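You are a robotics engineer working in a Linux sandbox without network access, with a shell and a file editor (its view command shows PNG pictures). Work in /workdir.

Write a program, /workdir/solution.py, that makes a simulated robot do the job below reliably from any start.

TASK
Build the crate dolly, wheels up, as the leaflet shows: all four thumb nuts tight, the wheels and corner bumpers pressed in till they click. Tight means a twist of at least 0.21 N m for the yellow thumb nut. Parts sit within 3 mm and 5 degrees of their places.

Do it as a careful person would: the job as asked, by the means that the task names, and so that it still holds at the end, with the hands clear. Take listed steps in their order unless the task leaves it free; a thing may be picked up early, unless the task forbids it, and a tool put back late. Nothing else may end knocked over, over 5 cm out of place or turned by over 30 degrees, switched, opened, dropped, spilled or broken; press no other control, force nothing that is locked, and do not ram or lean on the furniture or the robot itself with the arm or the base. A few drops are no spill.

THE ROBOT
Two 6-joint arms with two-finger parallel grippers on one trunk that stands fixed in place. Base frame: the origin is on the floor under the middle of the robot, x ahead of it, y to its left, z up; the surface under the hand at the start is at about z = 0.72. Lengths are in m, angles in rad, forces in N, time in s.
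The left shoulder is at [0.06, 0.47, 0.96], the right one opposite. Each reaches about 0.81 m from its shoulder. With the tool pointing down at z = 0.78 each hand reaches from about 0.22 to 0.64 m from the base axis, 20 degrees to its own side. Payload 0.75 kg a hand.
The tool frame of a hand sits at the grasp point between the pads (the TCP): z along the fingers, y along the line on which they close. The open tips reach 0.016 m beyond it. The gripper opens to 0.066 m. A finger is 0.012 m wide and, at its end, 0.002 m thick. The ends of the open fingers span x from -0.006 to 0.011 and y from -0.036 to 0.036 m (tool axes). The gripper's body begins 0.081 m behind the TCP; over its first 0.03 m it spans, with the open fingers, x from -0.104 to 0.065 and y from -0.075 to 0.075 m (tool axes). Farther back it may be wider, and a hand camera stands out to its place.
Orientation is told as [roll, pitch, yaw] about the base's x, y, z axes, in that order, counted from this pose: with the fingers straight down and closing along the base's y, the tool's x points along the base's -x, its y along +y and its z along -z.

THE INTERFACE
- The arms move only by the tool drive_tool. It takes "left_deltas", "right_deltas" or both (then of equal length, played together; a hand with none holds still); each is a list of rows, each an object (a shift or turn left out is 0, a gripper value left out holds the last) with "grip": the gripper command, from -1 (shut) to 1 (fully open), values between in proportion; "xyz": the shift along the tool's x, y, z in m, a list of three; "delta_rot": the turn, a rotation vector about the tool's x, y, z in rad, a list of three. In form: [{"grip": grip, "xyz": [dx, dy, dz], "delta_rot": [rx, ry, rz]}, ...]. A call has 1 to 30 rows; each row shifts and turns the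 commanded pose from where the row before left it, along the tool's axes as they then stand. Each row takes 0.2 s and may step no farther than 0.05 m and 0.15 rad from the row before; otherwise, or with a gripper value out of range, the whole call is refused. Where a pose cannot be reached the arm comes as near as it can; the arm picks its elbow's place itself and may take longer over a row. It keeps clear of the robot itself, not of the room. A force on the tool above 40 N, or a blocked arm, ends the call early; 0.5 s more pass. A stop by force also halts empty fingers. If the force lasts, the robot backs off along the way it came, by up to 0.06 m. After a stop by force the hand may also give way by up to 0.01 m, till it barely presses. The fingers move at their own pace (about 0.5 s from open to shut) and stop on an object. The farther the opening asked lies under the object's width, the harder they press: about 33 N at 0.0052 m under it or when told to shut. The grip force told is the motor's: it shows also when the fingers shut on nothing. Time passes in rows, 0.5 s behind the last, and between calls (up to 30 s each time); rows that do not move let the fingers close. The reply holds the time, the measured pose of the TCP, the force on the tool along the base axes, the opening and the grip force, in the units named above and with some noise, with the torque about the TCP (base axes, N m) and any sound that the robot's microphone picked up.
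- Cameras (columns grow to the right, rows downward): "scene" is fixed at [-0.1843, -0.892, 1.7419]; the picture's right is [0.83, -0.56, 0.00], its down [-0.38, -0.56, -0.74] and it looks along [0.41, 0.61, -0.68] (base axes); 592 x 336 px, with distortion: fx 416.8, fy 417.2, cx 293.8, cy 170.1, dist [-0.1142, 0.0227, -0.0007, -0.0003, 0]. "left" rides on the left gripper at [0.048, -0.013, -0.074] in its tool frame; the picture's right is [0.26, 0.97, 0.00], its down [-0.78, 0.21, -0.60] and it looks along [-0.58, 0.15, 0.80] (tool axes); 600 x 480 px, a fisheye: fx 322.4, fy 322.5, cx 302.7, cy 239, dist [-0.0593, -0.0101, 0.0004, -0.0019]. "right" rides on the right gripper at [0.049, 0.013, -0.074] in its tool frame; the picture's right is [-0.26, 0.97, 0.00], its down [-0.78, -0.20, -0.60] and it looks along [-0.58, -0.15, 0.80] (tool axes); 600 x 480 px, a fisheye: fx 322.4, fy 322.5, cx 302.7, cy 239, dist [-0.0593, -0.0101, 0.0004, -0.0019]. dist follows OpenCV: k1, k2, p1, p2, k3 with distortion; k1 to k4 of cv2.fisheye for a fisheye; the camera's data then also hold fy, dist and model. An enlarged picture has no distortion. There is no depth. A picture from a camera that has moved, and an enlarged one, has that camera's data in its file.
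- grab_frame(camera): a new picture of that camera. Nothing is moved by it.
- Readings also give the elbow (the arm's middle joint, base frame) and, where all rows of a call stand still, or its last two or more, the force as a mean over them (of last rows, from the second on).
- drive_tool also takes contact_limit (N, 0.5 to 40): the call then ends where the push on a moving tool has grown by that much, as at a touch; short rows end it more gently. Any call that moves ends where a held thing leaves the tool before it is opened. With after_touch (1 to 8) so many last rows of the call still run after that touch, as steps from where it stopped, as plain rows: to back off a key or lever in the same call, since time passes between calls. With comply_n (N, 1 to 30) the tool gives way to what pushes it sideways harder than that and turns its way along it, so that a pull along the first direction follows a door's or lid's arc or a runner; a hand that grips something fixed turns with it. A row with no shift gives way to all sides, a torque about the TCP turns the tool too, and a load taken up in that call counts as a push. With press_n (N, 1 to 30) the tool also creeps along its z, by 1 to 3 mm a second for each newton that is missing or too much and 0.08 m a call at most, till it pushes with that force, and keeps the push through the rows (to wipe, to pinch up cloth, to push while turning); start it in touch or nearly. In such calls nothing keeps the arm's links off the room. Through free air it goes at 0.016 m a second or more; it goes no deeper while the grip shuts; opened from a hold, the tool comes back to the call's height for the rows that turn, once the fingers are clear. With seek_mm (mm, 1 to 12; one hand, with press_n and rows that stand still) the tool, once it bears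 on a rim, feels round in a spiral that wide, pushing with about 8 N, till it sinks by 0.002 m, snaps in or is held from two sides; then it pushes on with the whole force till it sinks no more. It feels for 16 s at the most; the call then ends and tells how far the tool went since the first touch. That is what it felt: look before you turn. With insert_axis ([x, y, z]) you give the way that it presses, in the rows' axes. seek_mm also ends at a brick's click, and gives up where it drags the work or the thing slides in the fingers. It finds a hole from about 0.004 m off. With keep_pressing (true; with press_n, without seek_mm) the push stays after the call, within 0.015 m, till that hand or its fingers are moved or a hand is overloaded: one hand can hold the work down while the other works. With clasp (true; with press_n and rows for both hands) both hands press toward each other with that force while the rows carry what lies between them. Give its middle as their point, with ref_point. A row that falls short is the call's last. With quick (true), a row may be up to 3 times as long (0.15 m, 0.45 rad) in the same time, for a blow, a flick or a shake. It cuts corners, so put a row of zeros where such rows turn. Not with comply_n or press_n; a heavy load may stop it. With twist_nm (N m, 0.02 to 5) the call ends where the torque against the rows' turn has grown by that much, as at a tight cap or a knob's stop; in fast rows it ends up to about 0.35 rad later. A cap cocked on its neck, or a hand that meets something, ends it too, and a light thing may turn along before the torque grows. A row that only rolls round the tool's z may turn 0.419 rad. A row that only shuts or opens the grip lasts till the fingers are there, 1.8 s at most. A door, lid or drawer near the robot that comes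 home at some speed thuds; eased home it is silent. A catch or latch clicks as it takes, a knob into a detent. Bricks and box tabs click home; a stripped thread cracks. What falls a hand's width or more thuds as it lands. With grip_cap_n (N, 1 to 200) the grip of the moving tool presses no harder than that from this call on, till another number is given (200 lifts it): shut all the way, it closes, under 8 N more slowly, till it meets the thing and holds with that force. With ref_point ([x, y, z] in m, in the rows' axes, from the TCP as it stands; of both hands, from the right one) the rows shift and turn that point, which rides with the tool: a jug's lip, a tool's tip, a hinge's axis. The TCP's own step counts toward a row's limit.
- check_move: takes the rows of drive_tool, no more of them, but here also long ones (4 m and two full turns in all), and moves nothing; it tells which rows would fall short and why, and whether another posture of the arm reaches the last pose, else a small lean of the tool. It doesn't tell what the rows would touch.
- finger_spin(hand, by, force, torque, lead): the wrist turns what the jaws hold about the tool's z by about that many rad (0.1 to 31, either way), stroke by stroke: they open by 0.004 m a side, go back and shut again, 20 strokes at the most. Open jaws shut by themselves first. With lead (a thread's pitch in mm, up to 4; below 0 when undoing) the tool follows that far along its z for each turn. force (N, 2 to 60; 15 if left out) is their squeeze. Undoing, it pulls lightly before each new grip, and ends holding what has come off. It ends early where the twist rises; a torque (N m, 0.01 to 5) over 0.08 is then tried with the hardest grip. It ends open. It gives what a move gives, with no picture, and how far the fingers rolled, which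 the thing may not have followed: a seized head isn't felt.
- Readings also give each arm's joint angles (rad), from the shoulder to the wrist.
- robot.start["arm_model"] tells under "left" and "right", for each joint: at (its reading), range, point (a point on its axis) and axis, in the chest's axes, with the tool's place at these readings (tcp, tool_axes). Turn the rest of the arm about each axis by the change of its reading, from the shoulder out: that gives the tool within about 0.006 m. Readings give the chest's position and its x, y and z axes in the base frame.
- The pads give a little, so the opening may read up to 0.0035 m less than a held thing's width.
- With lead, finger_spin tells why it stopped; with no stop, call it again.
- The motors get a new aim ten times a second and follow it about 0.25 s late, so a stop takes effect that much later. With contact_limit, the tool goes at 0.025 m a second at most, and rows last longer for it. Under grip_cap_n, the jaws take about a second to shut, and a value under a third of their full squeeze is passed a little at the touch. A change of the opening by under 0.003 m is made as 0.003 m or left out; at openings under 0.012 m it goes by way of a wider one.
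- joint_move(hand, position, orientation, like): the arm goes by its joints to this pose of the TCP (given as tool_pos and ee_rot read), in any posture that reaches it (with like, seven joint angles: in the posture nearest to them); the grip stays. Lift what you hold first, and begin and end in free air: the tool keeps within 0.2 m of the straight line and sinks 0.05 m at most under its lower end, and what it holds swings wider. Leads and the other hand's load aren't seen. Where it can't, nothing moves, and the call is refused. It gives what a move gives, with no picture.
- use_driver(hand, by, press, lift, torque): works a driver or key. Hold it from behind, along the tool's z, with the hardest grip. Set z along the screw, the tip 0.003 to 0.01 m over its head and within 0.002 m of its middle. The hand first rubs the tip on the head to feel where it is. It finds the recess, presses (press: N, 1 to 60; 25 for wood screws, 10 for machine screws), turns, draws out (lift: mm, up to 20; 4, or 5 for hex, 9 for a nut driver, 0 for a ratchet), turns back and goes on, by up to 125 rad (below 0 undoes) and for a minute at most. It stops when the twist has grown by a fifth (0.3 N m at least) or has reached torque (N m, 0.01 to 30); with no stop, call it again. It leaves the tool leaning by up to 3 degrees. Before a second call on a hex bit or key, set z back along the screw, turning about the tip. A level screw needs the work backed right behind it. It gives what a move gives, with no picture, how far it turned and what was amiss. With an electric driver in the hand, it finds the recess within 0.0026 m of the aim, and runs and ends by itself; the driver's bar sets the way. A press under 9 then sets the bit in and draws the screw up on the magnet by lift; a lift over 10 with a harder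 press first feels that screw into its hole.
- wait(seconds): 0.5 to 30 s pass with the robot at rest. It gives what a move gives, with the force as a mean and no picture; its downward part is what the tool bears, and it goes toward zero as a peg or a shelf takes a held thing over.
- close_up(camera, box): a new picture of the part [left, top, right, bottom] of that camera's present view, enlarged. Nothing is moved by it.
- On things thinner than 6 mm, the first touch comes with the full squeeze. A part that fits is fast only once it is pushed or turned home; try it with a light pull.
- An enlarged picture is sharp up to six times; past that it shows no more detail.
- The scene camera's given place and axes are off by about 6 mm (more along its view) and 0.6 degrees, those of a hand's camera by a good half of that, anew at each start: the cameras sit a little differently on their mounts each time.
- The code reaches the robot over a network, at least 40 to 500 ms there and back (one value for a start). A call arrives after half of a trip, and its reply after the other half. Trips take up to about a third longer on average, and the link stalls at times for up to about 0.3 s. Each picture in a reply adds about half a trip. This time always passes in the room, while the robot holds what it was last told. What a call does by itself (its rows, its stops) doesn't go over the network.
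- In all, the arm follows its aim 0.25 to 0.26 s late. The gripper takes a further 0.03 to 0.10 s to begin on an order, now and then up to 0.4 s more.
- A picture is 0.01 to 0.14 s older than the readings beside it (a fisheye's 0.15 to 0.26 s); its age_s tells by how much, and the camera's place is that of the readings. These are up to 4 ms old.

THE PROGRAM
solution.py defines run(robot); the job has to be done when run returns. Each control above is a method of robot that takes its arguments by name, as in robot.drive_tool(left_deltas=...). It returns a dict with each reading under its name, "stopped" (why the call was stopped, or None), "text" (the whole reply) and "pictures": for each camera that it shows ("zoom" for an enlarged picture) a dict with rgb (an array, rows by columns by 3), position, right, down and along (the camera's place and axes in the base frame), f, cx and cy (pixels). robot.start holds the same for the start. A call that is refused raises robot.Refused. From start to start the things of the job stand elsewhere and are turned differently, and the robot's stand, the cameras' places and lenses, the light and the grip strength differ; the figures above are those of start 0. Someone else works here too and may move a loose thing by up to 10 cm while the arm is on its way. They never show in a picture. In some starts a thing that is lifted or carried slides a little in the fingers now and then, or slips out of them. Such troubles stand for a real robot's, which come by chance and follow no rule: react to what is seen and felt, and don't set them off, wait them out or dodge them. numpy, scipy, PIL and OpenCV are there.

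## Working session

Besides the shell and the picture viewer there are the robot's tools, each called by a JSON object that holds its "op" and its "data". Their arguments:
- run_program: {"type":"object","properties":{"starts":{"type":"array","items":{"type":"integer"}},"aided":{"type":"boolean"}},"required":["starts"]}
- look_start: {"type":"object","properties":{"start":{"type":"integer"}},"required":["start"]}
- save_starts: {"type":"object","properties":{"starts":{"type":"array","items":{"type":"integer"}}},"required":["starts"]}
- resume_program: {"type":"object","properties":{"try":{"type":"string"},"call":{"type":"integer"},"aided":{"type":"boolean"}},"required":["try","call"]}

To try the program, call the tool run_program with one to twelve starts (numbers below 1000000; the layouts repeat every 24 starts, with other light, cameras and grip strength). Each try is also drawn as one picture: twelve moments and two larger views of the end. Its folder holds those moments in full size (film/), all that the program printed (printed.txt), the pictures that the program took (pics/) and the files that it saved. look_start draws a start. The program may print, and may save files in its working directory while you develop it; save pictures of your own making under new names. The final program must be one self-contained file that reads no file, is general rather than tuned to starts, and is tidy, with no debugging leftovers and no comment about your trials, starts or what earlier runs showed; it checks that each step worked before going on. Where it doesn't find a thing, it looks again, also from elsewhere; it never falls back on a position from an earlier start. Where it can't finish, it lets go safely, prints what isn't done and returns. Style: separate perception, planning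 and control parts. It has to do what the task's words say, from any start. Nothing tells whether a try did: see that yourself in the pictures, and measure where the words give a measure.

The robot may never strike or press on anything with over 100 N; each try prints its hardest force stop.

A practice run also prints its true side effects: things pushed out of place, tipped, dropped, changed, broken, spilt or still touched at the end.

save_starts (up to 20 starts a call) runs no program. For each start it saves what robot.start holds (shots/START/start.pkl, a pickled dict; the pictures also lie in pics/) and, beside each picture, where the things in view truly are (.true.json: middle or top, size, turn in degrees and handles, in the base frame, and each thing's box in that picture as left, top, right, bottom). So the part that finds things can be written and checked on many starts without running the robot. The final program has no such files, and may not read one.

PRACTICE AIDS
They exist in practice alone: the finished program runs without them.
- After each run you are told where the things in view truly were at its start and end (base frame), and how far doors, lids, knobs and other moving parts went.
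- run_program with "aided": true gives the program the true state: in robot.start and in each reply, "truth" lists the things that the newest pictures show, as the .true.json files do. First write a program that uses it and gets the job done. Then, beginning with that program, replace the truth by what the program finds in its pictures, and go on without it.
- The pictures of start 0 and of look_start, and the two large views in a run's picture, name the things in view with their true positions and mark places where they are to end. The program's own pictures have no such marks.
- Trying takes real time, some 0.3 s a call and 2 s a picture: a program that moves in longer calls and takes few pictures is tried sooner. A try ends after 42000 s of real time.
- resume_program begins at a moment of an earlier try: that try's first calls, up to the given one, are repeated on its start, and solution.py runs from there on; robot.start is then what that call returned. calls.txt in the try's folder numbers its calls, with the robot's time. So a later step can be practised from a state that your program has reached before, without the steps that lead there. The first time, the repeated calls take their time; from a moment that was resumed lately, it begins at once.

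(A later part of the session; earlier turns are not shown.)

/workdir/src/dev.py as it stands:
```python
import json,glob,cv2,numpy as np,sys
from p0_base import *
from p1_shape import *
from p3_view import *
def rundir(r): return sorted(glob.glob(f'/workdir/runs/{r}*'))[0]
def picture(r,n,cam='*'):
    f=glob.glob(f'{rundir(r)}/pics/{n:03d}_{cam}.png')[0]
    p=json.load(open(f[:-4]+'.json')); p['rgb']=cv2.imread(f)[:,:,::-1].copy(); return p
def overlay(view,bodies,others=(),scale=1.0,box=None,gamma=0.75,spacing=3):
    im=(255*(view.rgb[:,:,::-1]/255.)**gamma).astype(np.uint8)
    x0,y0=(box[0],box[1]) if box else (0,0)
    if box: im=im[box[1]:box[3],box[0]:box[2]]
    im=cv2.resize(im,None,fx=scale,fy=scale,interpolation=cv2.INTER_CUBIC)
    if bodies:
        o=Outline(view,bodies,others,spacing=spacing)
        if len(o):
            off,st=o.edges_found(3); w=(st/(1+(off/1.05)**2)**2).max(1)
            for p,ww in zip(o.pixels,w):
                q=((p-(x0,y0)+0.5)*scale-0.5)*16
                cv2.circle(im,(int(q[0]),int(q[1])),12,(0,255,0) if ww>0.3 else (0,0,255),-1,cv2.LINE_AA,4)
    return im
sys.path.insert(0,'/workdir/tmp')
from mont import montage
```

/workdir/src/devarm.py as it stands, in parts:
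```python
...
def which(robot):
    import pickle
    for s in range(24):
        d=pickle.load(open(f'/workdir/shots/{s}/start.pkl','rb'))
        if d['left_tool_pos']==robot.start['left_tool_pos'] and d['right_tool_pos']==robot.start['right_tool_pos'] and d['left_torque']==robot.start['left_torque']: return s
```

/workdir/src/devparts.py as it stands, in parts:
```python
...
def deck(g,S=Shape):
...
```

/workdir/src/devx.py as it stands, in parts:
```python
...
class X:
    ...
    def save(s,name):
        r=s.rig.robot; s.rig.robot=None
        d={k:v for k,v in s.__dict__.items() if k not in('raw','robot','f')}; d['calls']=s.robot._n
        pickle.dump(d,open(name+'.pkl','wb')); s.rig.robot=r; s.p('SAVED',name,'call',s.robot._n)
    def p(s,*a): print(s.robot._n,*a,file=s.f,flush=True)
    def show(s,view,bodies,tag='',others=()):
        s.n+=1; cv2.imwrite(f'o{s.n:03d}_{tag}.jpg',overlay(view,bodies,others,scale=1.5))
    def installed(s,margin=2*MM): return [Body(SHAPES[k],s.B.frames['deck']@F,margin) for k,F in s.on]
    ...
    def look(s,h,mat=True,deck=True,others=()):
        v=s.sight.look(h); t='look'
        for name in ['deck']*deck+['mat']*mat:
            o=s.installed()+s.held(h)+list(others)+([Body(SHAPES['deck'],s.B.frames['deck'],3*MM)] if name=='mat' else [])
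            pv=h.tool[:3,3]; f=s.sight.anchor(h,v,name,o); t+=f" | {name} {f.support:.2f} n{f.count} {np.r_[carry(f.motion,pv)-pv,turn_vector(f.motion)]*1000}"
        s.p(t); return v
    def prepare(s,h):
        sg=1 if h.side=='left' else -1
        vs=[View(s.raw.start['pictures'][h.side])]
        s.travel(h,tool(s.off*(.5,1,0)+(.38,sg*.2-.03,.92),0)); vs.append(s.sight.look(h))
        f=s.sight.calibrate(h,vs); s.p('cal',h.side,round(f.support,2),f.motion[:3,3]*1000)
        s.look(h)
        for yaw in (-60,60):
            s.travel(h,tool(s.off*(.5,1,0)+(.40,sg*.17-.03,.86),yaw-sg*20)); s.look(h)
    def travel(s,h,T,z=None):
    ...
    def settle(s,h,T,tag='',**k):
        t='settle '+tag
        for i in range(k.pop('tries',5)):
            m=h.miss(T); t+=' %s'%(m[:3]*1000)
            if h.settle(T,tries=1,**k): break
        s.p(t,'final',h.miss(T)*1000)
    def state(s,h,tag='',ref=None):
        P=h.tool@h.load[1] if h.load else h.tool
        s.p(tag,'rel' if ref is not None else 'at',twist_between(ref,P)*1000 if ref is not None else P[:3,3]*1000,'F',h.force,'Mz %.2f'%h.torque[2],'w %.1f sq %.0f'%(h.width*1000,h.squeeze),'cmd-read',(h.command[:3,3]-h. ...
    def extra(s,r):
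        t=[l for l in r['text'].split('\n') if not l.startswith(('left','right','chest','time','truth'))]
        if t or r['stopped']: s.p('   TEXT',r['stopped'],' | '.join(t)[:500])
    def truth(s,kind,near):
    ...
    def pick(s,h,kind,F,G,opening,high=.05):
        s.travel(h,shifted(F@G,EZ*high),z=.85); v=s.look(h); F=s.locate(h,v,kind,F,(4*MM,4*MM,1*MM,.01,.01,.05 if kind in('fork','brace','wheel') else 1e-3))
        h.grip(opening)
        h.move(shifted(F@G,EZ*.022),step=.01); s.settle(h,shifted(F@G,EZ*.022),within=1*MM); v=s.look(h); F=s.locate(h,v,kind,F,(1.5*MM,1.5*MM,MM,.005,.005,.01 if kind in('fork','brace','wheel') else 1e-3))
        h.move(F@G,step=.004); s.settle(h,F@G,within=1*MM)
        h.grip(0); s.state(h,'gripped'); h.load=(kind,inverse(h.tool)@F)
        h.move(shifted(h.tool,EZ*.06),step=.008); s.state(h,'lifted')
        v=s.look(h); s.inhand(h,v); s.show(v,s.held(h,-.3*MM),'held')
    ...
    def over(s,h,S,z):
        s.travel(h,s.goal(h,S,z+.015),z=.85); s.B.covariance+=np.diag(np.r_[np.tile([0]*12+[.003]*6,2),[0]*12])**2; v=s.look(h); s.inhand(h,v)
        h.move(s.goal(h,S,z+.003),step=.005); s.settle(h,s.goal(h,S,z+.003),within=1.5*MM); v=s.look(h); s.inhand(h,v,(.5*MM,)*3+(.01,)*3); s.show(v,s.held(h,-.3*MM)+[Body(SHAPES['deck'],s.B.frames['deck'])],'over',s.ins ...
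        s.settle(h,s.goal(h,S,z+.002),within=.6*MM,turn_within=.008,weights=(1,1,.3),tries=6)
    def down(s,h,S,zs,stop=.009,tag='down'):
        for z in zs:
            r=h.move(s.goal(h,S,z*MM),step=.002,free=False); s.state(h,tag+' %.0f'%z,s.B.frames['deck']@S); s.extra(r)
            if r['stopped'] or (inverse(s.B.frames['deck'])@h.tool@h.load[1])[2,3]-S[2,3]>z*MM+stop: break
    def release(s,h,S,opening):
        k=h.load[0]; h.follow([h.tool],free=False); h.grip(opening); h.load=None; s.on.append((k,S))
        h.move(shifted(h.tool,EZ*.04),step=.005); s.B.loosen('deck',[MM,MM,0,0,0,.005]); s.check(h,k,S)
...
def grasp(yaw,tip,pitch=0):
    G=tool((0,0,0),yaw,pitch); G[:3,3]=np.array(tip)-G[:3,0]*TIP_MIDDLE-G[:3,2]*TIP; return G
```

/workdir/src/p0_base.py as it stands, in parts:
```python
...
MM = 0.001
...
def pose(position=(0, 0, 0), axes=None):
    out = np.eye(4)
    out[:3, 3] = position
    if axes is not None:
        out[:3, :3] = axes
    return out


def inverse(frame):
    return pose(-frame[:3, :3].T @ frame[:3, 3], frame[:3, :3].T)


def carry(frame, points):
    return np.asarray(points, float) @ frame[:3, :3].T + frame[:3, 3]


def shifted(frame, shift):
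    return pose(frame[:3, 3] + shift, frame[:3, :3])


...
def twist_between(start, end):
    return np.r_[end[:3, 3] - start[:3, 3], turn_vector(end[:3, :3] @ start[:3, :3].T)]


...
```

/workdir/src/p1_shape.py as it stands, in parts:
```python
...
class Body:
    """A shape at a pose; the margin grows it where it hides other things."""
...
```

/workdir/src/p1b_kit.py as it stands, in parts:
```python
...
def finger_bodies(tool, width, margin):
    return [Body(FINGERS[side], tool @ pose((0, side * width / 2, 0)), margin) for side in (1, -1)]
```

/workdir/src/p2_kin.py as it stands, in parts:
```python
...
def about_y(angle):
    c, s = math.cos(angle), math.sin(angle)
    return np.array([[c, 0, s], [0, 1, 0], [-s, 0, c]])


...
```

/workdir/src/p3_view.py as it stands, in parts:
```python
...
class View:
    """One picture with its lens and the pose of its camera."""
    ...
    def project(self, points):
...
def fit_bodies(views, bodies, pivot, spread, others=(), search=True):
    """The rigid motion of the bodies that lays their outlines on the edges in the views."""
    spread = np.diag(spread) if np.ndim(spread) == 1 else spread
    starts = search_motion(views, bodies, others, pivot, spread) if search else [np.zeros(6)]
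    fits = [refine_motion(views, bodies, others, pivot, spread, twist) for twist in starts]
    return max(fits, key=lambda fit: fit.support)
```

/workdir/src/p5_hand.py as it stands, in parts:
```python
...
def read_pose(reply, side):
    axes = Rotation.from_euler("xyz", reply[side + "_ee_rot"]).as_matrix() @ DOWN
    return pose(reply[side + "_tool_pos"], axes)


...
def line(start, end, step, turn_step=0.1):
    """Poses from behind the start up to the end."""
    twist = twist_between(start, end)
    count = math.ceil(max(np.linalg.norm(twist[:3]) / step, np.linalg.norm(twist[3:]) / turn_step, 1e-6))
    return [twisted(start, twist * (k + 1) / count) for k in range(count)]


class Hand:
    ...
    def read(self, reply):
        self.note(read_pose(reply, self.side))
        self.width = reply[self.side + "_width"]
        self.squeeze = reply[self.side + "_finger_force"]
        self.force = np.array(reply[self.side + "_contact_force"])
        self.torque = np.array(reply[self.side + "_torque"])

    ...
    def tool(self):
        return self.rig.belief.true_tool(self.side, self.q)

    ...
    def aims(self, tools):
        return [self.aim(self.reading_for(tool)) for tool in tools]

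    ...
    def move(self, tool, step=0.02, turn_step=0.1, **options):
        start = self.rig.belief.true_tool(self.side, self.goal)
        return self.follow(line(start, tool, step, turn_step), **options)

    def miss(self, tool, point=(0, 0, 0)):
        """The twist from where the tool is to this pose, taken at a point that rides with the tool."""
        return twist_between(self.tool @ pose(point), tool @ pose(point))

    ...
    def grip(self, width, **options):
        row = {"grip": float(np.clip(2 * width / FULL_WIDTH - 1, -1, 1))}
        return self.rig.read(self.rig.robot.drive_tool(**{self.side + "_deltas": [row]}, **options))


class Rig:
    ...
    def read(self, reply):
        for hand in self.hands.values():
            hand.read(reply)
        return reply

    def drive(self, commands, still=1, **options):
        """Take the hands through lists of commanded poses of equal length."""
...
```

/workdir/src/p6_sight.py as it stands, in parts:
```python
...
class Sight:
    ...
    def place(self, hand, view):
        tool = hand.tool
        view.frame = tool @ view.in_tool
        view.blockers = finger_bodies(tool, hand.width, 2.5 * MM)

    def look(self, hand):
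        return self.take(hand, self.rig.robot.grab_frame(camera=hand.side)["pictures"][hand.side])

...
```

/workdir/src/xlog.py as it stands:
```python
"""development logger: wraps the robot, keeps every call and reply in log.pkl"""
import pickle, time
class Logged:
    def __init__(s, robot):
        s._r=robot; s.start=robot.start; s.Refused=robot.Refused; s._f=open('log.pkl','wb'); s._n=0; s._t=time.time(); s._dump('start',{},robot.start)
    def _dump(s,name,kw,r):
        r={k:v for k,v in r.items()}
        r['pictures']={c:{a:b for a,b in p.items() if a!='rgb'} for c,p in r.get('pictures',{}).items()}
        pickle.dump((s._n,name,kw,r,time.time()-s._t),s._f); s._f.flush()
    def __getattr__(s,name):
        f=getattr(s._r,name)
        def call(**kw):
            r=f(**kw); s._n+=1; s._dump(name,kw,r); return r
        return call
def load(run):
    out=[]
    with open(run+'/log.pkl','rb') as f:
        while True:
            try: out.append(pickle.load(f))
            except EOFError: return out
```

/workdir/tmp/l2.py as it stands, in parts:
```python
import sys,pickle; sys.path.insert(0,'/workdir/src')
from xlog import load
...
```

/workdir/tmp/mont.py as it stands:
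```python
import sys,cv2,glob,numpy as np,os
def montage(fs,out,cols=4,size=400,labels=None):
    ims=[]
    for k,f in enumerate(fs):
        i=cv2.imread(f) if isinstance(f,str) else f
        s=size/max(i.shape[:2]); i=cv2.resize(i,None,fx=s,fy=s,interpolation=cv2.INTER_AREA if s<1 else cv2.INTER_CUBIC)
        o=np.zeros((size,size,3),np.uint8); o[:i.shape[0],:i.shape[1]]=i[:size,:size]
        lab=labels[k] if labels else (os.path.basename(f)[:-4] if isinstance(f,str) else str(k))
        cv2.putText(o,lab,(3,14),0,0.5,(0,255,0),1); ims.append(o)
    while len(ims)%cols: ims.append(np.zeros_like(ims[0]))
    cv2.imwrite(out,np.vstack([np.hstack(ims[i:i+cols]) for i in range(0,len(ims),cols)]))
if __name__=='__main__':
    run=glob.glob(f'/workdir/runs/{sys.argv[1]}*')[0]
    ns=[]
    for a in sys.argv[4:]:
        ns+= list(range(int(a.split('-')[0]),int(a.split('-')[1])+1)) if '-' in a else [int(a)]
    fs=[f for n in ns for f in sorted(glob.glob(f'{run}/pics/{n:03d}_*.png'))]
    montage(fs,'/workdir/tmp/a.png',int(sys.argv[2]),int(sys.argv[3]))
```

View /workdir/tmp/a.png

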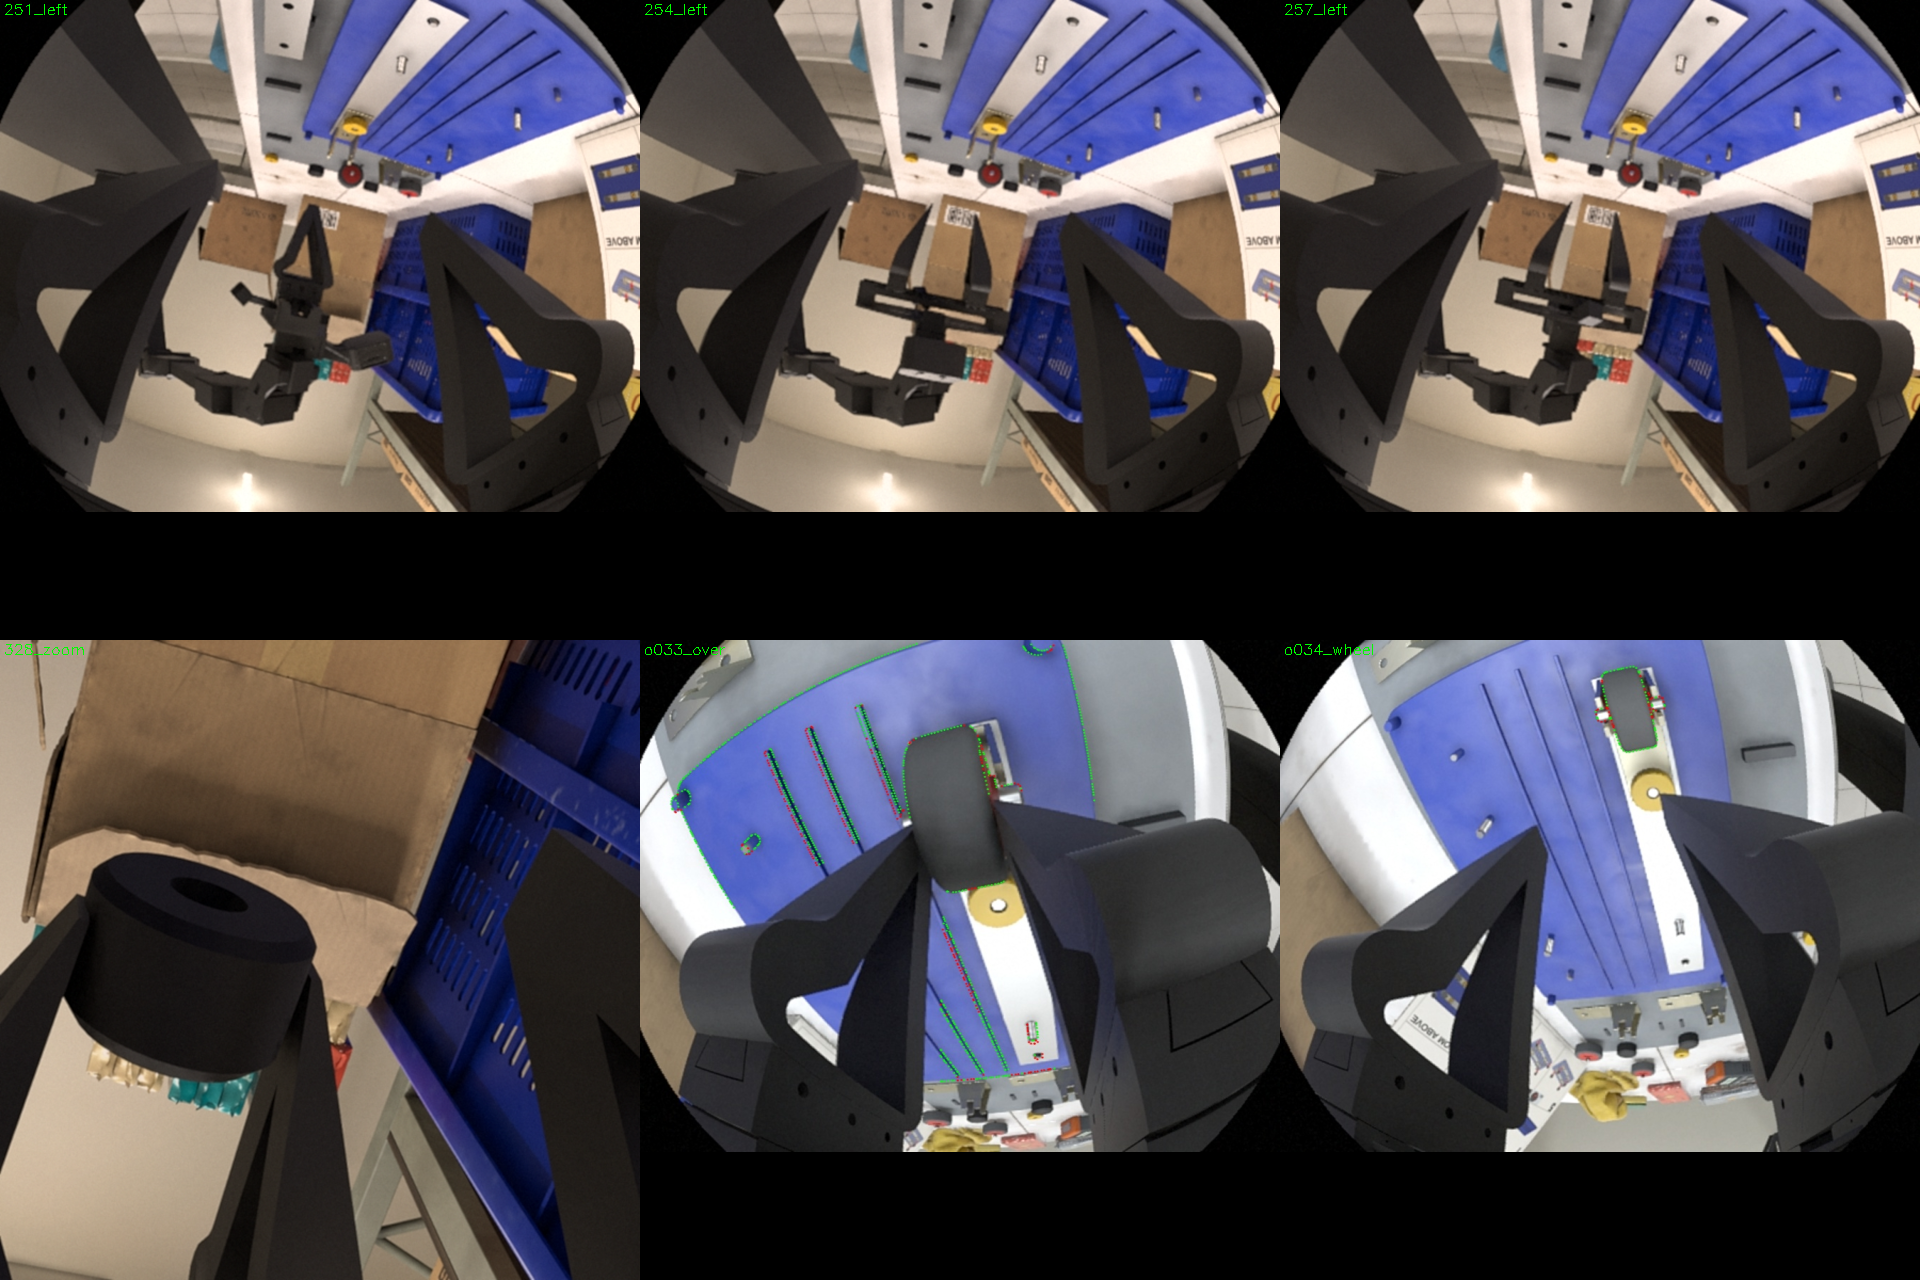

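```bash
cd /workdir
cat > tmp/h1.py <<'EOF'
import sys,pickle; sys.path.insert(0,'/workdir/src')
from devx import *
from dev import *
from xlog import load
L=load('runs/015_start0'); ims=[]
looks=[i for i,l in enumerate(L) if l[1]=='grab_frame' and l[2]['camera']=='left'][:3]
for i,n,plane in zip(looks,(251,254,257),('xz','yz','yz')):
    r=[l for l in L[:i] if 'right_tool_pos' in l[3]][-1][3]; T=read_pose(r,'right'); v=View(picture('015_start0',n))
    f=fit_bodies([v],finger_bodies(T,r['right_width'],-.3*MM),v.eye,np.array([.004]*3+[.03]*3)); T=f.motion@T; print(f.support,(inverse(T)@v.frame)[:3,3])
    a,b=np.meshgrid(np.arange(-140,140,.4),np.arange(-260,30,.4))
    P=np.stack([a,0*a,b] if plane=='xz' else [0*a,a,b],-1)*MM
    im=cv2.remap(v.rgb[:,:,::-1].copy(),v.project(carry(T,P)).astype(np.float32),None,cv2.INTER_CUBIC); im=(255*(im/255.)**.6).astype(np.uint8)
    for g in range(-120,140,20):
        x=int((g+140)/.4); im[::3,x]=(0,255,0); cv2.putText(im,str(g),(x-12,12),0,.4,(0,0,255))
    for g in range(-240,30,20):
        y=int((g+260)/.4); im[y,::3]=(0,255,0); cv2.putText(im,str(g),(0,y),0,.4,(0,0,255))
    ims.append(im)
cv2.imwrite('tmp/a.png',np.hstack(ims))
EOF
OPENBLAS_NUM_THREADS=1 python3 tmp/h1.py
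```

```text
0.7444811850066542 [ 0.   0.3 -0. ]
0.7748670538588894 [-0.3  0.  -0. ]
0.770980525116538 [ 0.3 -0.  -0. ]
```

View /workdir/tmp/a.png

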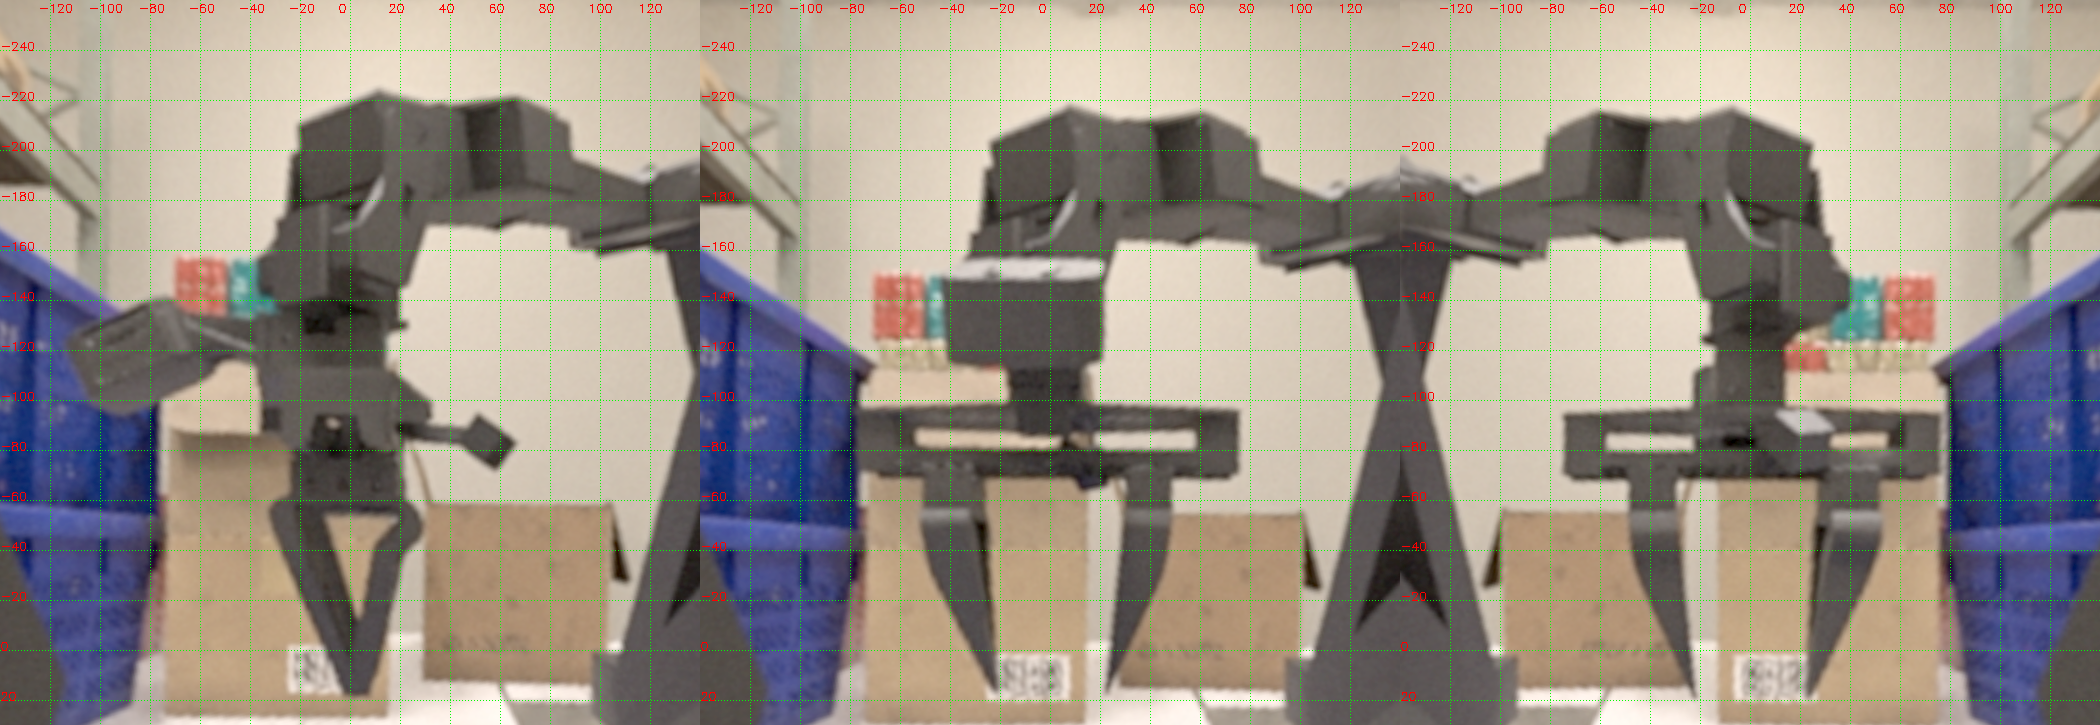

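```bash
cd /workdir
cat > solution.py <<'EOF'
import sys; sys.path.insert(0,'/workdir/src')
from devx import *
def deck_pose(x,cx,cy,ang):
    M=x.B.frames['mat']; rear=np.array([.125,0,-.016])
    return M@pose((cx+.125,cy,0),about_y(ang))@pose(-rear)
def drag(x,cx,cy):
    H={x.L:1,x.R:-1}; G={h:grasp(0,(-PEG_X,s*PEG_Y,.002),8) for h,s in H.items()}
    for h in H:
        h.grip(.03); x.travel(h,shifted(x.B.frames['deck']@G[h],EZ*.04),z=.85); x.look(h)
        h.move(shifted(x.B.frames['deck']@G[h],EZ*.016),step=.008); x.look(h); x.settle(h,shifted(x.B.frames['deck']@G[h],EZ*.016),within=1.2*MM)
        h.move(x.B.frames['deck']@G[h],step=.004); x.settle(h,x.B.frames['deck']@G[h],within=1*MM)
    x.rig.read(x.robot.drive_tool(left_deltas=[{'grip':-1}],right_deltas=[{'grip':-1}]))
    D=x.B.frames['deck']; G={h:inverse(D)@h.tool for h in H}
    for h in H: x.state(h,'peg')
    def to(E,tag,step):
        nonlocal D
        P=line(D,E,step,.012); r=x.rig.drive({h:h.aims([p@G[h] for p in P]) for h in H},1); D=E; x.extra(r)
        for h in H: x.p(tag,h.side,h.miss(E@G[h])*1000,h.force,'w %.1f'%(h.width*1000))
    c=(inverse(x.B.frames['mat'])@D)[:3,3]
    to(deck_pose(x,c[0],c[1],.11),'lift',.004)
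    to(deck_pose(x,cx,cy,.11),'drag',.006)
    ang=0 if cx-.125>-.112 else .010/(cx+.125+.1145)
    to(deck_pose(x,cx,cy,ang-.005),'down',.004)
    x.rig.read(x.robot.drive_tool(left_deltas=[{'grip':-.2}],right_deltas=[{'grip':-.2}]))
    x.rig.drive({h:h.aims(line(h.tool,shifted(h.tool,EZ*.06),.01)[:6]) for h in H},1)
    x.B.place('deck',deck_pose(x,cx,cy,ang),[.003,.003,.002,.005,.02,.01])
    for h in H: h.grip(.066); v=x.look(h); x.show(v,[Body(SHAPES['deck'],x.B.frames['deck'])],'deck',x.installed(0)); x.p('DECK',twist_between(deck_pose(x,cx,cy,ang),x.B.frames['deck'])*1000,'ang',ang)
    x.robot.grab_frame(camera='scene')
def run(robot):
    x=X(robot); y0=x.off[1]-.03
    x.travel(x.L,tool((.3,.45,.95),0)); x.prepare(x.R); x.travel(x.R,tool((.3,-.45,.95),0)); x.prepare(x.L)
    a,b=(x.R,x.L) if y0<0 else (x.L,x.R); t=0 if x.off[0]<.01 else 15
    for h,S in ((a,pose((-ROW,0,0))),(b,pose((-.012,.06 if b is x.L else -.06,.004)))):
        sg=1 if h is x.L else -1; o=x.L if h is x.R else x.R
        x.travel(o,tool((.3,-sg*.45,.95),0),z=.9)
        x.pick(h,'brace',x.truth('brace',(.35,y0+sg*.17)),grasp(-90*sg,(0,sg*.025,.0015),t if h is a else t*2),.056)
        if h is a: x.over(h,S,.026); x.down(h,S,(22,16,10,4,-3))
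        else: x.over(h,S,.01); x.down(h,S,(4,-3))
        x.release(h,S,.05)
    for h,sg in ((x.L,1),(x.R,-1)):
        h.grip(.066); x.travel(h,tool(x.off+(.29,-.03+sg*.17,.82),0),z=.86); x.look(h); x.travel(h,tool(x.off+(.31,-.03+sg*.14,.81),-sg*60)); x.look(h); x.travel(h,tool(x.off+(.32,-.03+sg*.25,.86),0))
    x.save('braces')
    drag(x,-.09,0); x.save('up')
    for h in (x.L,x.R): pass
    x.travel(x.L,tool(x.off+(.25,.26,.79),-90,30),z=.86); v=x.look(x.L); x.show(v,[Body(SHAPES['deck'],x.B.frames['deck'])],'side',x.installed(0))
    drag(x,-.06,-.08)
    drag(x,.04,0)
EOF
```

```text
(no output)
```

{"op": "run_program", "data": {"starts": [0,19,14]}}

```text
start 0: the program ran to its end; ended at 281 s after 177 calls; force stops 0; side effects: none; picture: runs/016_start0/film.png
truly, at the start (base frame, m): dolly brace middle [0.307, 0.142, 0.74], turned -90.0 degrees; dolly brace middle [0.307, -0.202, 0.74], turned -90.0 degrees; wheel fork middle [0.415, 0.228, 0.747], turned -90.0 degrees; wheel fork middle [0.542, 0.228, 0.747], turned -90.0 degrees; wheel fork middle [0.415, -0.288, 0.747], turned -90.0 degrees; wheel fork middle [0.542, -0.288, 0.747], turned -90.0 degrees; yellow thumb nut middle [0.249, 0.135, 0.728], turned 79.0 degrees; dolly wheel middle [0.541, 0.473, 0.739], turned 72.0 degrees; corner bumper middle [0.436, 0.355, 0.736], turned -78.0 degrees; yellow thumb nut middle [0.456, 0.426, 0.728], turned 94.0 degrees; dolly wheel middle [0.61, 0.34, 0.745], turned -20.0 degrees; corner bumper middle [0.547, 0.363, 0.736], turned -90.0 degrees; yellow thumb nut middle [0.377, -0.355, 0.734], turned -90.0 degrees; dolly wheel middle [0.457, -0.358, 0.751], turned -90.0 degrees; corner bumper middle [0.395, -0.44, 0.736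], turned 124.0 degrees; yellow thumb nut middle [0.295, -0.425, 0.734], turned 109.0 degrees
truly, at the end (base frame, m): dolly brace middle [0.468, 0.03, 0.751], turned -90.0 degrees; dolly brace middle [0.415, -0.031, 0.746], turned -90.0 degrees; wheel fork middle [0.416, 0.228, 0.747], turned -90.0 degrees; wheel fork middle [0.543, 0.228, 0.747], turned -90.0 degrees; wheel fork middle [0.425, -0.323, 0.747], turned -89.0 degrees; wheel fork middle [0.549, -0.304, 0.747], turned -69.0 degrees; yellow thumb nut middle [0.248, 0.135, 0.728], turned 79.0 degrees; dolly wheel middle [0.541, 0.473, 0.739], turned 72.0 degrees; corner bumper middle [0.436, 0.355, 0.736], turned -78.0 degrees; yellow thumb nut middle [0.456, 0.426, 0.728], turned 94.0 degrees; dolly wheel middle [0.61, 0.34, 0.745], turned -20.0 degrees; corner bumper middle [0.547, 0.363, 0.736], turned -90.0 degrees; yellow thumb nut middle [0.377, -0.356, 0.734], turned -90.0 degrees; dolly wheel middle [0.457, -0.358, 0.751], turned -90.0 degrees; corner bumper middle [0.395, -0.44, 0.736], turned 124.0 degrees; yellow thumb nut middle [0.295, -0.425, 0.734], turned 109.0 degrees

start 19: the program crashed; ended at 126 s after 76 calls; force stops 0; side effects: dolly brace0 is still touched; picture: runs/016_start19/film.png
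truly, at the start (base frame, m): dolly brace middle [0.407, 0.092, 0.74], turned -90.0 degrees; dolly brace middle [0.407, -0.252, 0.74], turned -90.0 degrees; wheel fork middle [0.513, 0.219, 0.747], turned -162.0 degrees; wheel fork middle [0.642, 0.178, 0.747], turned -90.0 degrees; wheel fork middle [0.515, -0.338, 0.747], turned -90.0 degrees; wheel fork middle [0.642, -0.338, 0.747], turned -90.0 degrees; yellow thumb nut middle [0.348, 0.167, 0.728], turned -96.0 degrees; dolly wheel middle [0.568, 0.409, 0.739], turned -141.0 degrees; corner bumper middle [0.479, 0.425, 0.73], turned 134.0 degrees; yellow thumb nut middle [0.433, 0.285, 0.734], turned -97.0 degrees; dolly wheel middle [0.612, 0.301, 0.745], turned 126.0 degrees; corner bumper middle [0.692, 0.307, 0.736], turned 69.0 degrees; yellow thumb nut middle [0.477, -0.405, 0.734], turned -90.0 degrees; dolly wheel middle [0.557, -0.408, 0.751], turned -90.0 degrees; corner bumper middle [0.547, -0.504, 0.736], turned -63.0 degrees; yellow thumb nut middle [0.41, -0.521, 0.728], turned 142.0 degrees
truly, at the end (base frame, m): dolly brace middle [0.404, 0.094, 0.795], turned -90.0 degrees; dolly brace middle [0.516, -0.079, 0.746], turned -90.0 degrees; wheel fork middle [0.513, 0.219, 0.747], turned -162.0 degrees; wheel fork middle [0.643, 0.178, 0.747], turned -90.0 degrees; wheel fork middle [0.516, -0.338, 0.747], turned -90.0 degrees; wheel fork middle [0.643, -0.338, 0.747], turned -90.0 degrees; yellow thumb nut middle [0.348, 0.167, 0.728], turned -96.0 degrees; dolly wheel middle [0.568, 0.409, 0.739], turned -141.0 degrees; corner bumper middle [0.479, 0.425, 0.73], turned 134.0 degrees; yellow thumb nut middle [0.433, 0.285, 0.734], turned -97.0 degrees; dolly wheel middle [0.612, 0.301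, 0.745], turned 125.0 degrees; corner bumper middle [0.692, 0.307, 0.736], turned 69.0 degrees; yellow thumb nut middle [0.477, -0.405, 0.734], turned -90.0 degrees; dolly wheel middle [0.557, -0.408, 0.751], turned -90.0 degrees; corner bumper middle [0.547, -0.504, 0.736], turned -63.0 degrees; yellow thumb nut middle [0.41, -0.521, 0.728], turned 142.0 degrees
Traceback (most recent call last):
  File "solution.py", line 38, in run
    else: x.over(h,S,.01); x.down(h,S,(4,-3))
          ~~~~~~^^^^^^^^^
  File "/workdir/src/devx.py", line 93, in over
    s.travel(h,s.goal(h,S,z+.015),z=.85); s.B.covariance+=np.diag(np.r_[np.tile([0]*12+[.003]*6,2),[0]*12])**2; v=s.look(h); s.inhand(h,v)
    ~~~~~~~~^^^^^^^^^^^^^^^^^^^^^^^^^^^^
  File "/workdir/src/devx.py", line 53, in travel
    assert all(h.chain.allows(q) for q in pts),('limits',q1)
           ~~~^^^^^^^^^^^^^^^^^^^^^^^^^^^^^^^^
AssertionError: ('limits', array([-0.6,  1.3,  0.2, -0.4,  1.3,  1. ]))

start 14: the program crashed; ended at 122 s after 68 calls; force stops 0; side effects: none; picture: runs/016_start14/film.png
truly, at the start (base frame, m): dolly brace middle [0.407, 0.192, 0.74], turned -90.0 degrees; dolly brace middle [0.407, -0.152, 0.74], turned -90.0 degrees; wheel fork middle [0.516, 0.278, 0.747], turned -90.0 degrees; wheel fork middle [0.643, 0.278, 0.747], turned -90.0 degrees; wheel fork middle [0.515, -0.238, 0.747], turned -90.0 degrees; wheel fork middle [0.642, -0.238, 0.747], turned -90.0 degrees; yellow thumb nut middle [0.526, 0.346, 0.734], turned -148.0 degrees; dolly wheel middle [0.471, 0.484, 0.739], turned -30.0 degrees; corner bumper middle [0.622, 0.5, 0.73], turned -177.0 degrees; yellow thumb nut middle [0.443, 0.407, 0.734], turned 170.0 degrees; dolly wheel middle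 [0.706, 0.418, 0.745], turned -80.0 degrees; corner bumper middle [0.705, 0.336, 0.736], turned -85.0 degrees; yellow thumb nut middle [0.477, -0.305, 0.734], turned -90.0 degrees; dolly wheel middle [0.557, -0.308, 0.751], turned -90.0 degrees; corner bumper middle [0.745, -0.333, 0.73], turned -61.0 degrees; yellow thumb nut middle [0.417, -0.434, 0.728], turned -68.0 degrees
truly, at the end (base frame, m): dolly brace middle [0.516, 0.019, 0.746], turned -90.0 degrees; dolly brace middle [0.405, -0.153, 0.74], turned -90.0 degrees; wheel fork middle [0.516, 0.278, 0.747], turned -90.0 degrees; wheel fork middle [0.643, 0.278, 0.747], turned -90.0 degrees; wheel fork middle [0.515, -0.238, 0.747], turned -90.0 degrees; wheel fork middle [0.642, -0.238, 0.747], turned -90.0 degrees; yellow thumb nut middle [0.526, 0.346, 0.734], turned -148.0 degrees; dolly wheel middle [0.471, 0.484, 0.739], turned -30.0 degrees; corner bumper middle [0.622, 0.5, 0.73], turned -177.0 degrees; yellow thumb nut middle [0.443, 0.407, 0.734], turned 170.0 degrees; dolly wheel middle [0.706, 0.418, 0.745], turned -79.0 degrees; corner bumper middle [0.705, 0.336, 0.736], turned -85.0 degrees; yellow thumb nut middle [0.477, -0.305, 0.734], turned -90.0 degrees; dolly wheel middle [0.557, -0.308, 0.751], turned -90.0 degrees; corner bumper middle [0.745, -0.333, 0.73], turned -61.0 degrees; yellow thumb nut middle [0.417, -0.434, 0.728], turned -68.0 degrees
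Traceback (most recent call last):
  File "solution.py", line 38, in run
    else: x.over(h,S,.01); x.down(h,S,(4,-3))
          ~~~~~~^^^^^^^^^
  File "/workdir/src/devx.py", line 93, in over
    s.travel(h,s.goal(h,S,z+.015),z=.85); s.B.covariance+=np.diag(np.r_[np.tile([0]*12+[.003]*6,2),[0]*12])**2; v=s.look(h); s.inhand(h,v)
    ~~~~~~~~^^^^^^^^^^^^^^^^^^^^^^^^^^^^
  File "/workdir/src/devx.py", line 53, in travel
    assert all(h.chain.allows(q) for q in pts),('limits',q1)
           ~~~^^^^^^^^^^^^^^^^^^^^^^^^^^^^^^^^
AssertionError: ('limits', array([ 0.5,  1.2,  0.4,  0.4,  1.3, -1. ]))
```

```bash
cd /workdir && awk '/SAVED braces/{p=1} p' runs/016_start0/x.txt | grep -v -e travel -e settle | cut -c1-150;  grep -e down -e gripped -e lifted runs/016_start14/x.txt runs/016_start19/x.txt -h | cut -c1-140; python3 - <<'EOF'
import sys,glob; sys.path.insert(0,'tmp')
from mont import montage
f=sorted(glob.glob('runs/016_start0/pics/*scene.png'))[1:3]
o=sorted(glob.glob('runs/016_start0/o*deck.jpg'))[:3]+glob.glob('runs/016_start0/o*side.jpg')
montage(o+f,'tmp/a.png',3,640)
EOF
```

```text
96 SAVED braces call 96
99 look | deck 0.60 n200 [ 0.1 -1.1 -0.1 -1.9 -0.7 -3.8] | mat 0.72 n50 [-0.1  0.1 -0.2 -0.1  1.6  0.9]
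101 look | deck 0.58 n203 [-0.1 -0.4 -0.  -0.8  0.1 -0.8] | mat 0.76 n38 [-0.   0.1 -0.1  0.   0.9  0.5]
105 look | deck 0.62 n262 [-0.5  1.1  0.2  0.8  0.7  2.5] | mat 0.61 n47 [-0.   0.1 -0.3  1.4 -0.6 -0.2]
107 look | deck 0.59 n272 [-0.4  0.5 -0.1  0.1  0.7  0.5] | mat 0.62 n34 [ 0.   0.  -0.   0.3 -0.3  0. ]
110 peg at [367.  153.8 760.1] F [-3.   1.   5.7] Mz -0.01 w 11.2 sq 33 cmd-read [-0.9  3.3 -4.7]
110 peg at [ 369.2 -219.5  760.6] F [2.2 2.4 7. ] Mz -0.02 w 11.2 sq 33 cmd-read [-3.9 -2.8 -5.3]
111 lift left [ 4.9 -0.8  4.8 -2.  -6.4  4.1] [  1.9  -3.5 -13.1] w 11.2
111 lift right [ 4.1  0.   4.8  8.4 -1.4 -4. ] [  0.2   1.3 -11.4] w 11.2
112 drag left [0.8 1.2 1.3 5.1 2.3 0.5] [  5.3 -12.  -10.2] w 11.2
112 drag right [ 0.9 -1.3  1.3 -0.6  2.3  3.2] [ 6.5 10.5 -9.9] w 11.2
113 down left [ 1.1  1.7  1.8  2.3 -1.5  3.5] [ 1.4 -5.7 -2.1] w 11.2
113 down right [ 1.2 -1.5  1.9 -3.5  3.7  2.2] [1.9 5.7 0.8] w 11.2
117 look | deck 0.58 n265 [-5.  -3.9 -0.3  1.1 -9.3  2.8] | mat 0.79 n201 [ 0.4 -0.1 -0.4 -1.4  1.6  2.8]
117 DECK [ -4.2  -3.2   0.7   2.5 -10.6   1. ] ang 0.06688963210702341
119 look | deck 0.55 n413 [0.7 3.9 0.7 5.9 0.5 1.9] | mat 0.74 n206 [ 0.1 -0.2 -0.8 -0.9  2.4  0.3]
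119 DECK [ -3.8  -2.    0.9  -0.9 -10.3   1.7] ang 0.06688963210702341
120 SAVED up call 120
123 look | deck 0.36 n155 [  3.8   1.2  -1.6   5.5 -12.5   1.1] | mat 0.44 n145 [-2.  -0.6 -0.4 -3.3  9.   5.5]
127 look | deck 0.47 n211 [ 0.4 -1.3 -0.6 -4.2 -0.   1.8] | mat 0.71 n170 [-0.   0.2  0.   1.1  1.1  0.4]
129 look | deck 0.54 n209 [-0.  -0.5 -0.3 -1.1  0.   1.8] | mat 0.65 n132 [ 0.   0.1  0.   0.9  0.4 -0.1]
136 look | deck 0.58 n255 [-0.7  1.1  0.1  1.7  0.8  1.5] | mat 0.73 n140 [ 0.2 -0.1  0.  -0.4 -0.1  0.7]
138 look | deck 0.53 n267 [-1.6  1.3 -0.5  1.5  0.5  1.9] | mat 0.60 n105 [ 0.4 -0.1  0.2 -1.2 -0.8  2.2]
143 peg at [236.6 151.8 773.4] F [ 0.5 -0.7  2.8] Mz -0.02 w 11.2 sq 33 cmd-read [-2.5  2.2 -3.2]
143 peg at [ 237.7 -222.6  775.3] F [0.1 0.5 6. ] Mz 0.00 w 11.2 sq 33 cmd-read [-3.3 -2.2 -4.4]
144 lift left [ 2.3 -1.3  2.7 -2.  -3.5  2.8] [  0.3  -2.8 -12.3] w 11.2
144 lift right [ 3.7 -1.4  1.5 -1.7  1.9 -8.9] [-0.5  1.5 -9.4] w 11.2
145 drag left [  5.5  -3.4   2.5  -6.7 -11.9   1.5] [-5.9  9.1  0.7] w 11.2
145 drag right [  1.7  -4.3   1.9 -10.9  -1.7 -14.8] [  7.3   9.  -14.5] w 11.2
146 down left [ 2.5 -0.9  1.3 -2.2 -5.1  1.1] [ 0.9 -1.1  0. ] w 11.2
146 down right [ 0.7 -3.2 -2.7 -6.4 -0.5 -1.4] [-5.2 -0.8 24.8] w 11.2
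150 look | deck 0.62 n263 [ -3.2   1.5  -3.6  -5.7 -19.9  15.3] | mat 0.85 n212 [-0.3 -0.1  0.2 -0.7  0.8  2.1]
150 DECK [  0.7   2.6  -0.7  -4.3 -20.8  11.1] ang 0.05571030640668524
152 look | deck 0.58 n425 [ 1.5  1.2  1.8 -3.9  2.3  7.1] | mat 0.68 n186 [-1.   0.3 -0.7  1.9  2.3 -3.6]
152 DECK [  1.6   3.    0.5 -10.2 -17.7  15.8] ang 0.05571030640668524
156 look | deck 0.63 n200 [-0.3 -0.1 -0.6 -0.5 -0.1 -1.6] | mat 0.81 n185 [ 0.1 -0.   0.1 -0.7  0.5  1. ]
158 look | deck 0.56 n207 [-0.7 -0.4  0.  -1.2  1.   0.1] | mat 0.76 n179 [ 0.2  0.  -0.   0.3 -0.2 -0.6]
163 look | deck 0.62 n277 [-0.1  0.8 -0.1  0.5 -0.7  3.1] | mat 0.70 n152 [-0.3  0.1 -0.1  0.9  0.5 -1.7]
165 look | deck 0.60 n284 [-0.2  1.  -0.3  2.  -0.1 -0.7] | mat 0.73 n162 [-0.1 -0.1 -0.1  0.2  0.5 -0.9]
167 peg at [268.4  76.1 768.6] F [ 0.1 -0.9  3.7] Mz 0.02 w 11.2 sq 33 cmd-read [-0.9  3.2 -3.7]
167 peg at [ 274.8 -297.8  774. ] F [1.  2.7 6.3] Mz -0.05 w 11.2 sq 33 cmd-read [-3.6 -4.  -3.7]
168 lift left [ 4.2 -1.1  2.6 -2.1 -4.3 -4.5] [  0.1  -3.3 -10.5] w 11.2
168 lift right [  2.9  -1.2   2.4  -1.6  -5.3 -11.3] [ -1.    1.7 -10.7] w 11.2
169 drag left [  5.9  -0.8   4.3  -2.6 -17.6  -2.9] [-7.6  6.6 -1.1] w 11.2
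169 drag right [  4.7  -0.5   3.5   4.3 -13.   -8.4] [-9.3 -6.2 -1.3] w 11.2
170 down left [  1.7   0.6  -2.3   0.8 -11.1  -1.4] [-2.6  0.5 15.4] w 11.2
170 down right [ 0.4 -0.1 -3.  -2.5 -4.8  0.5] [-1.2 -1.8 17.2] w 11.2
174 look | deck 0.58 n262 [-1.9 -0.7 -0.6  0.8 -4.6  2.1] | mat 0.91 n71 [ 0.  -0.1 -0.  -0.5 -0.1  0. ]
174 DECK [-1.  -0.2 -0.1  0.8 -4.7  2.2] ang 0
176 look | deck 0.61 n419 [ 0.8  0.4  2.8 -4.6 10.3  4. ] | mat 0.61 n59 [ 0.4  0.2  0.   0.7 -1.4  0.7]
176 DECK [-1.1 -0.3  1.2 -2.1  4.7  4.6] ang 0
31 gripped at [403.1 217.4 752.5] F [-1.9  1.2  2.6] Mz -0.13 w 39.6 sq 33 cmd-read [ 0.2  1.2 -3.8]
32 lifted at [401.5 194.  793. ] F [ 0.3 -0.4 -9.4] Mz 0.09 w 39.6 sq 33 cmd-read [ 6.1 -2.4 11.1]
44 down 22 rel [-0.7  0.  24.3  0.5  0.6  0.9] F [-7.9  6.5  3.9] Mz -0.05 w 39.6 sq 33 cmd-read [ 1.1  1.1 -4. ]
45 down 16 rel [-0.6 -0.3 17.3  1.4 -0.3  0.8] F [-1.6  0.7  1.7] Mz -0.12 w 39.5 sq 33 cmd-read [ 0.8  1.2 -2.9]
46 down 10 rel [-0.8 -0.2 10.8  1.2  0.9 -0.9] F [-5.3  3.9  1.1] Mz -0.10 w 39.5 sq 33 cmd-read [ 1.   1.2 -2.4]
47 down 4 rel [-0.8 -0.2  4.7  1.1  1.1 -1.3] F [-3.9  3.   0.9] Mz -0.12 w 39.5 sq 33 cmd-read [ 1.   1.1 -2.2]
48 down -3 rel [ 0.7 -1.2  1.2 -2.  -1.6  0.4] F [-0.8  1.8  5. ] Mz -0.03 w 39.5 sq 34 cmd-read [ 0.2  1.7 -4.8]
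66 gripped at [ 409.4 -174.4  753.6] F [-1.9 -0.8  0.1] Mz -0.01 w 39.5 sq 33 cmd-read [ 5.1 -2.1  3. ]
67 lifted at [ 406.4 -146.6  783. ] F [ 0.7  0.5 -0.9] Mz -0.01 w 0.0 sq 26 cmd-read [ 8.  -0.8 23.5]
31 gripped at [ 399.9 -273.6  753.8] F [-2.2 -1.   3.3] Mz 0.11 w 39.6 sq 33 cmd-read [ 0.3 -0.6 -2. ]
32 lifted at [ 399.6 -251.1  793. ] F [  0.5  -0.5 -10.1] Mz -0.09 w 39.6 sq 33 cmd-read [ 5.4  2.2 10.2]
49 down 22 rel [ 0.1  0.4 21.6  2.4 -1.  -3.8] F [-10.6  -6.8   0. ] Mz -0.01 w 39.6 sq 33 cmd-read [-0.5  3.8  2.8]
50 down 16 rel [-0.1  0.4 16.5  1.5  1.1 -3. ] F [-5.2 -3.5  1. ] Mz 0.07 w 39.6 sq 33 cmd-read [-1.2  2.9  0.6]
51 down 10 rel [ 0.6  1.3 11.6  7.6 -5.5 -3.1] F [1.9 1.2 1. ] Mz 0.08 w 39.6 sq 33 cmd-read [-2.4  1.7 -0.9]
52 down 4 rel [ 0.5  1.5  5.8  7.6 -5.3 -0.7] F [0.9 0.9 1.5] Mz 0.07 w 39.6 sq 34 cmd-read [-2.2  1.4 -1.2]
53 down -3 rel [ 0.4  1.4  1.7  7.8 -3.3 -2.9] F [-12.4  -9.6   7.9] Mz 0.06 w 39.6 sq 33 cmd-read [-1.2  1.8 -3.3]
74 gripped at [403.8 122.6 752. ] F [-1.4  0.7  2.4] Mz -0.06 w 39.6 sq 33 cmd-read [-1.   4.7 -4.2]
75 lifted at [402.9  95.6 789.6] F [ 0.7 -0.3 -9.6] Mz 0.15 w 39.6 sq 33 cmd-read [ 5.6 -1.3 14.4]
```

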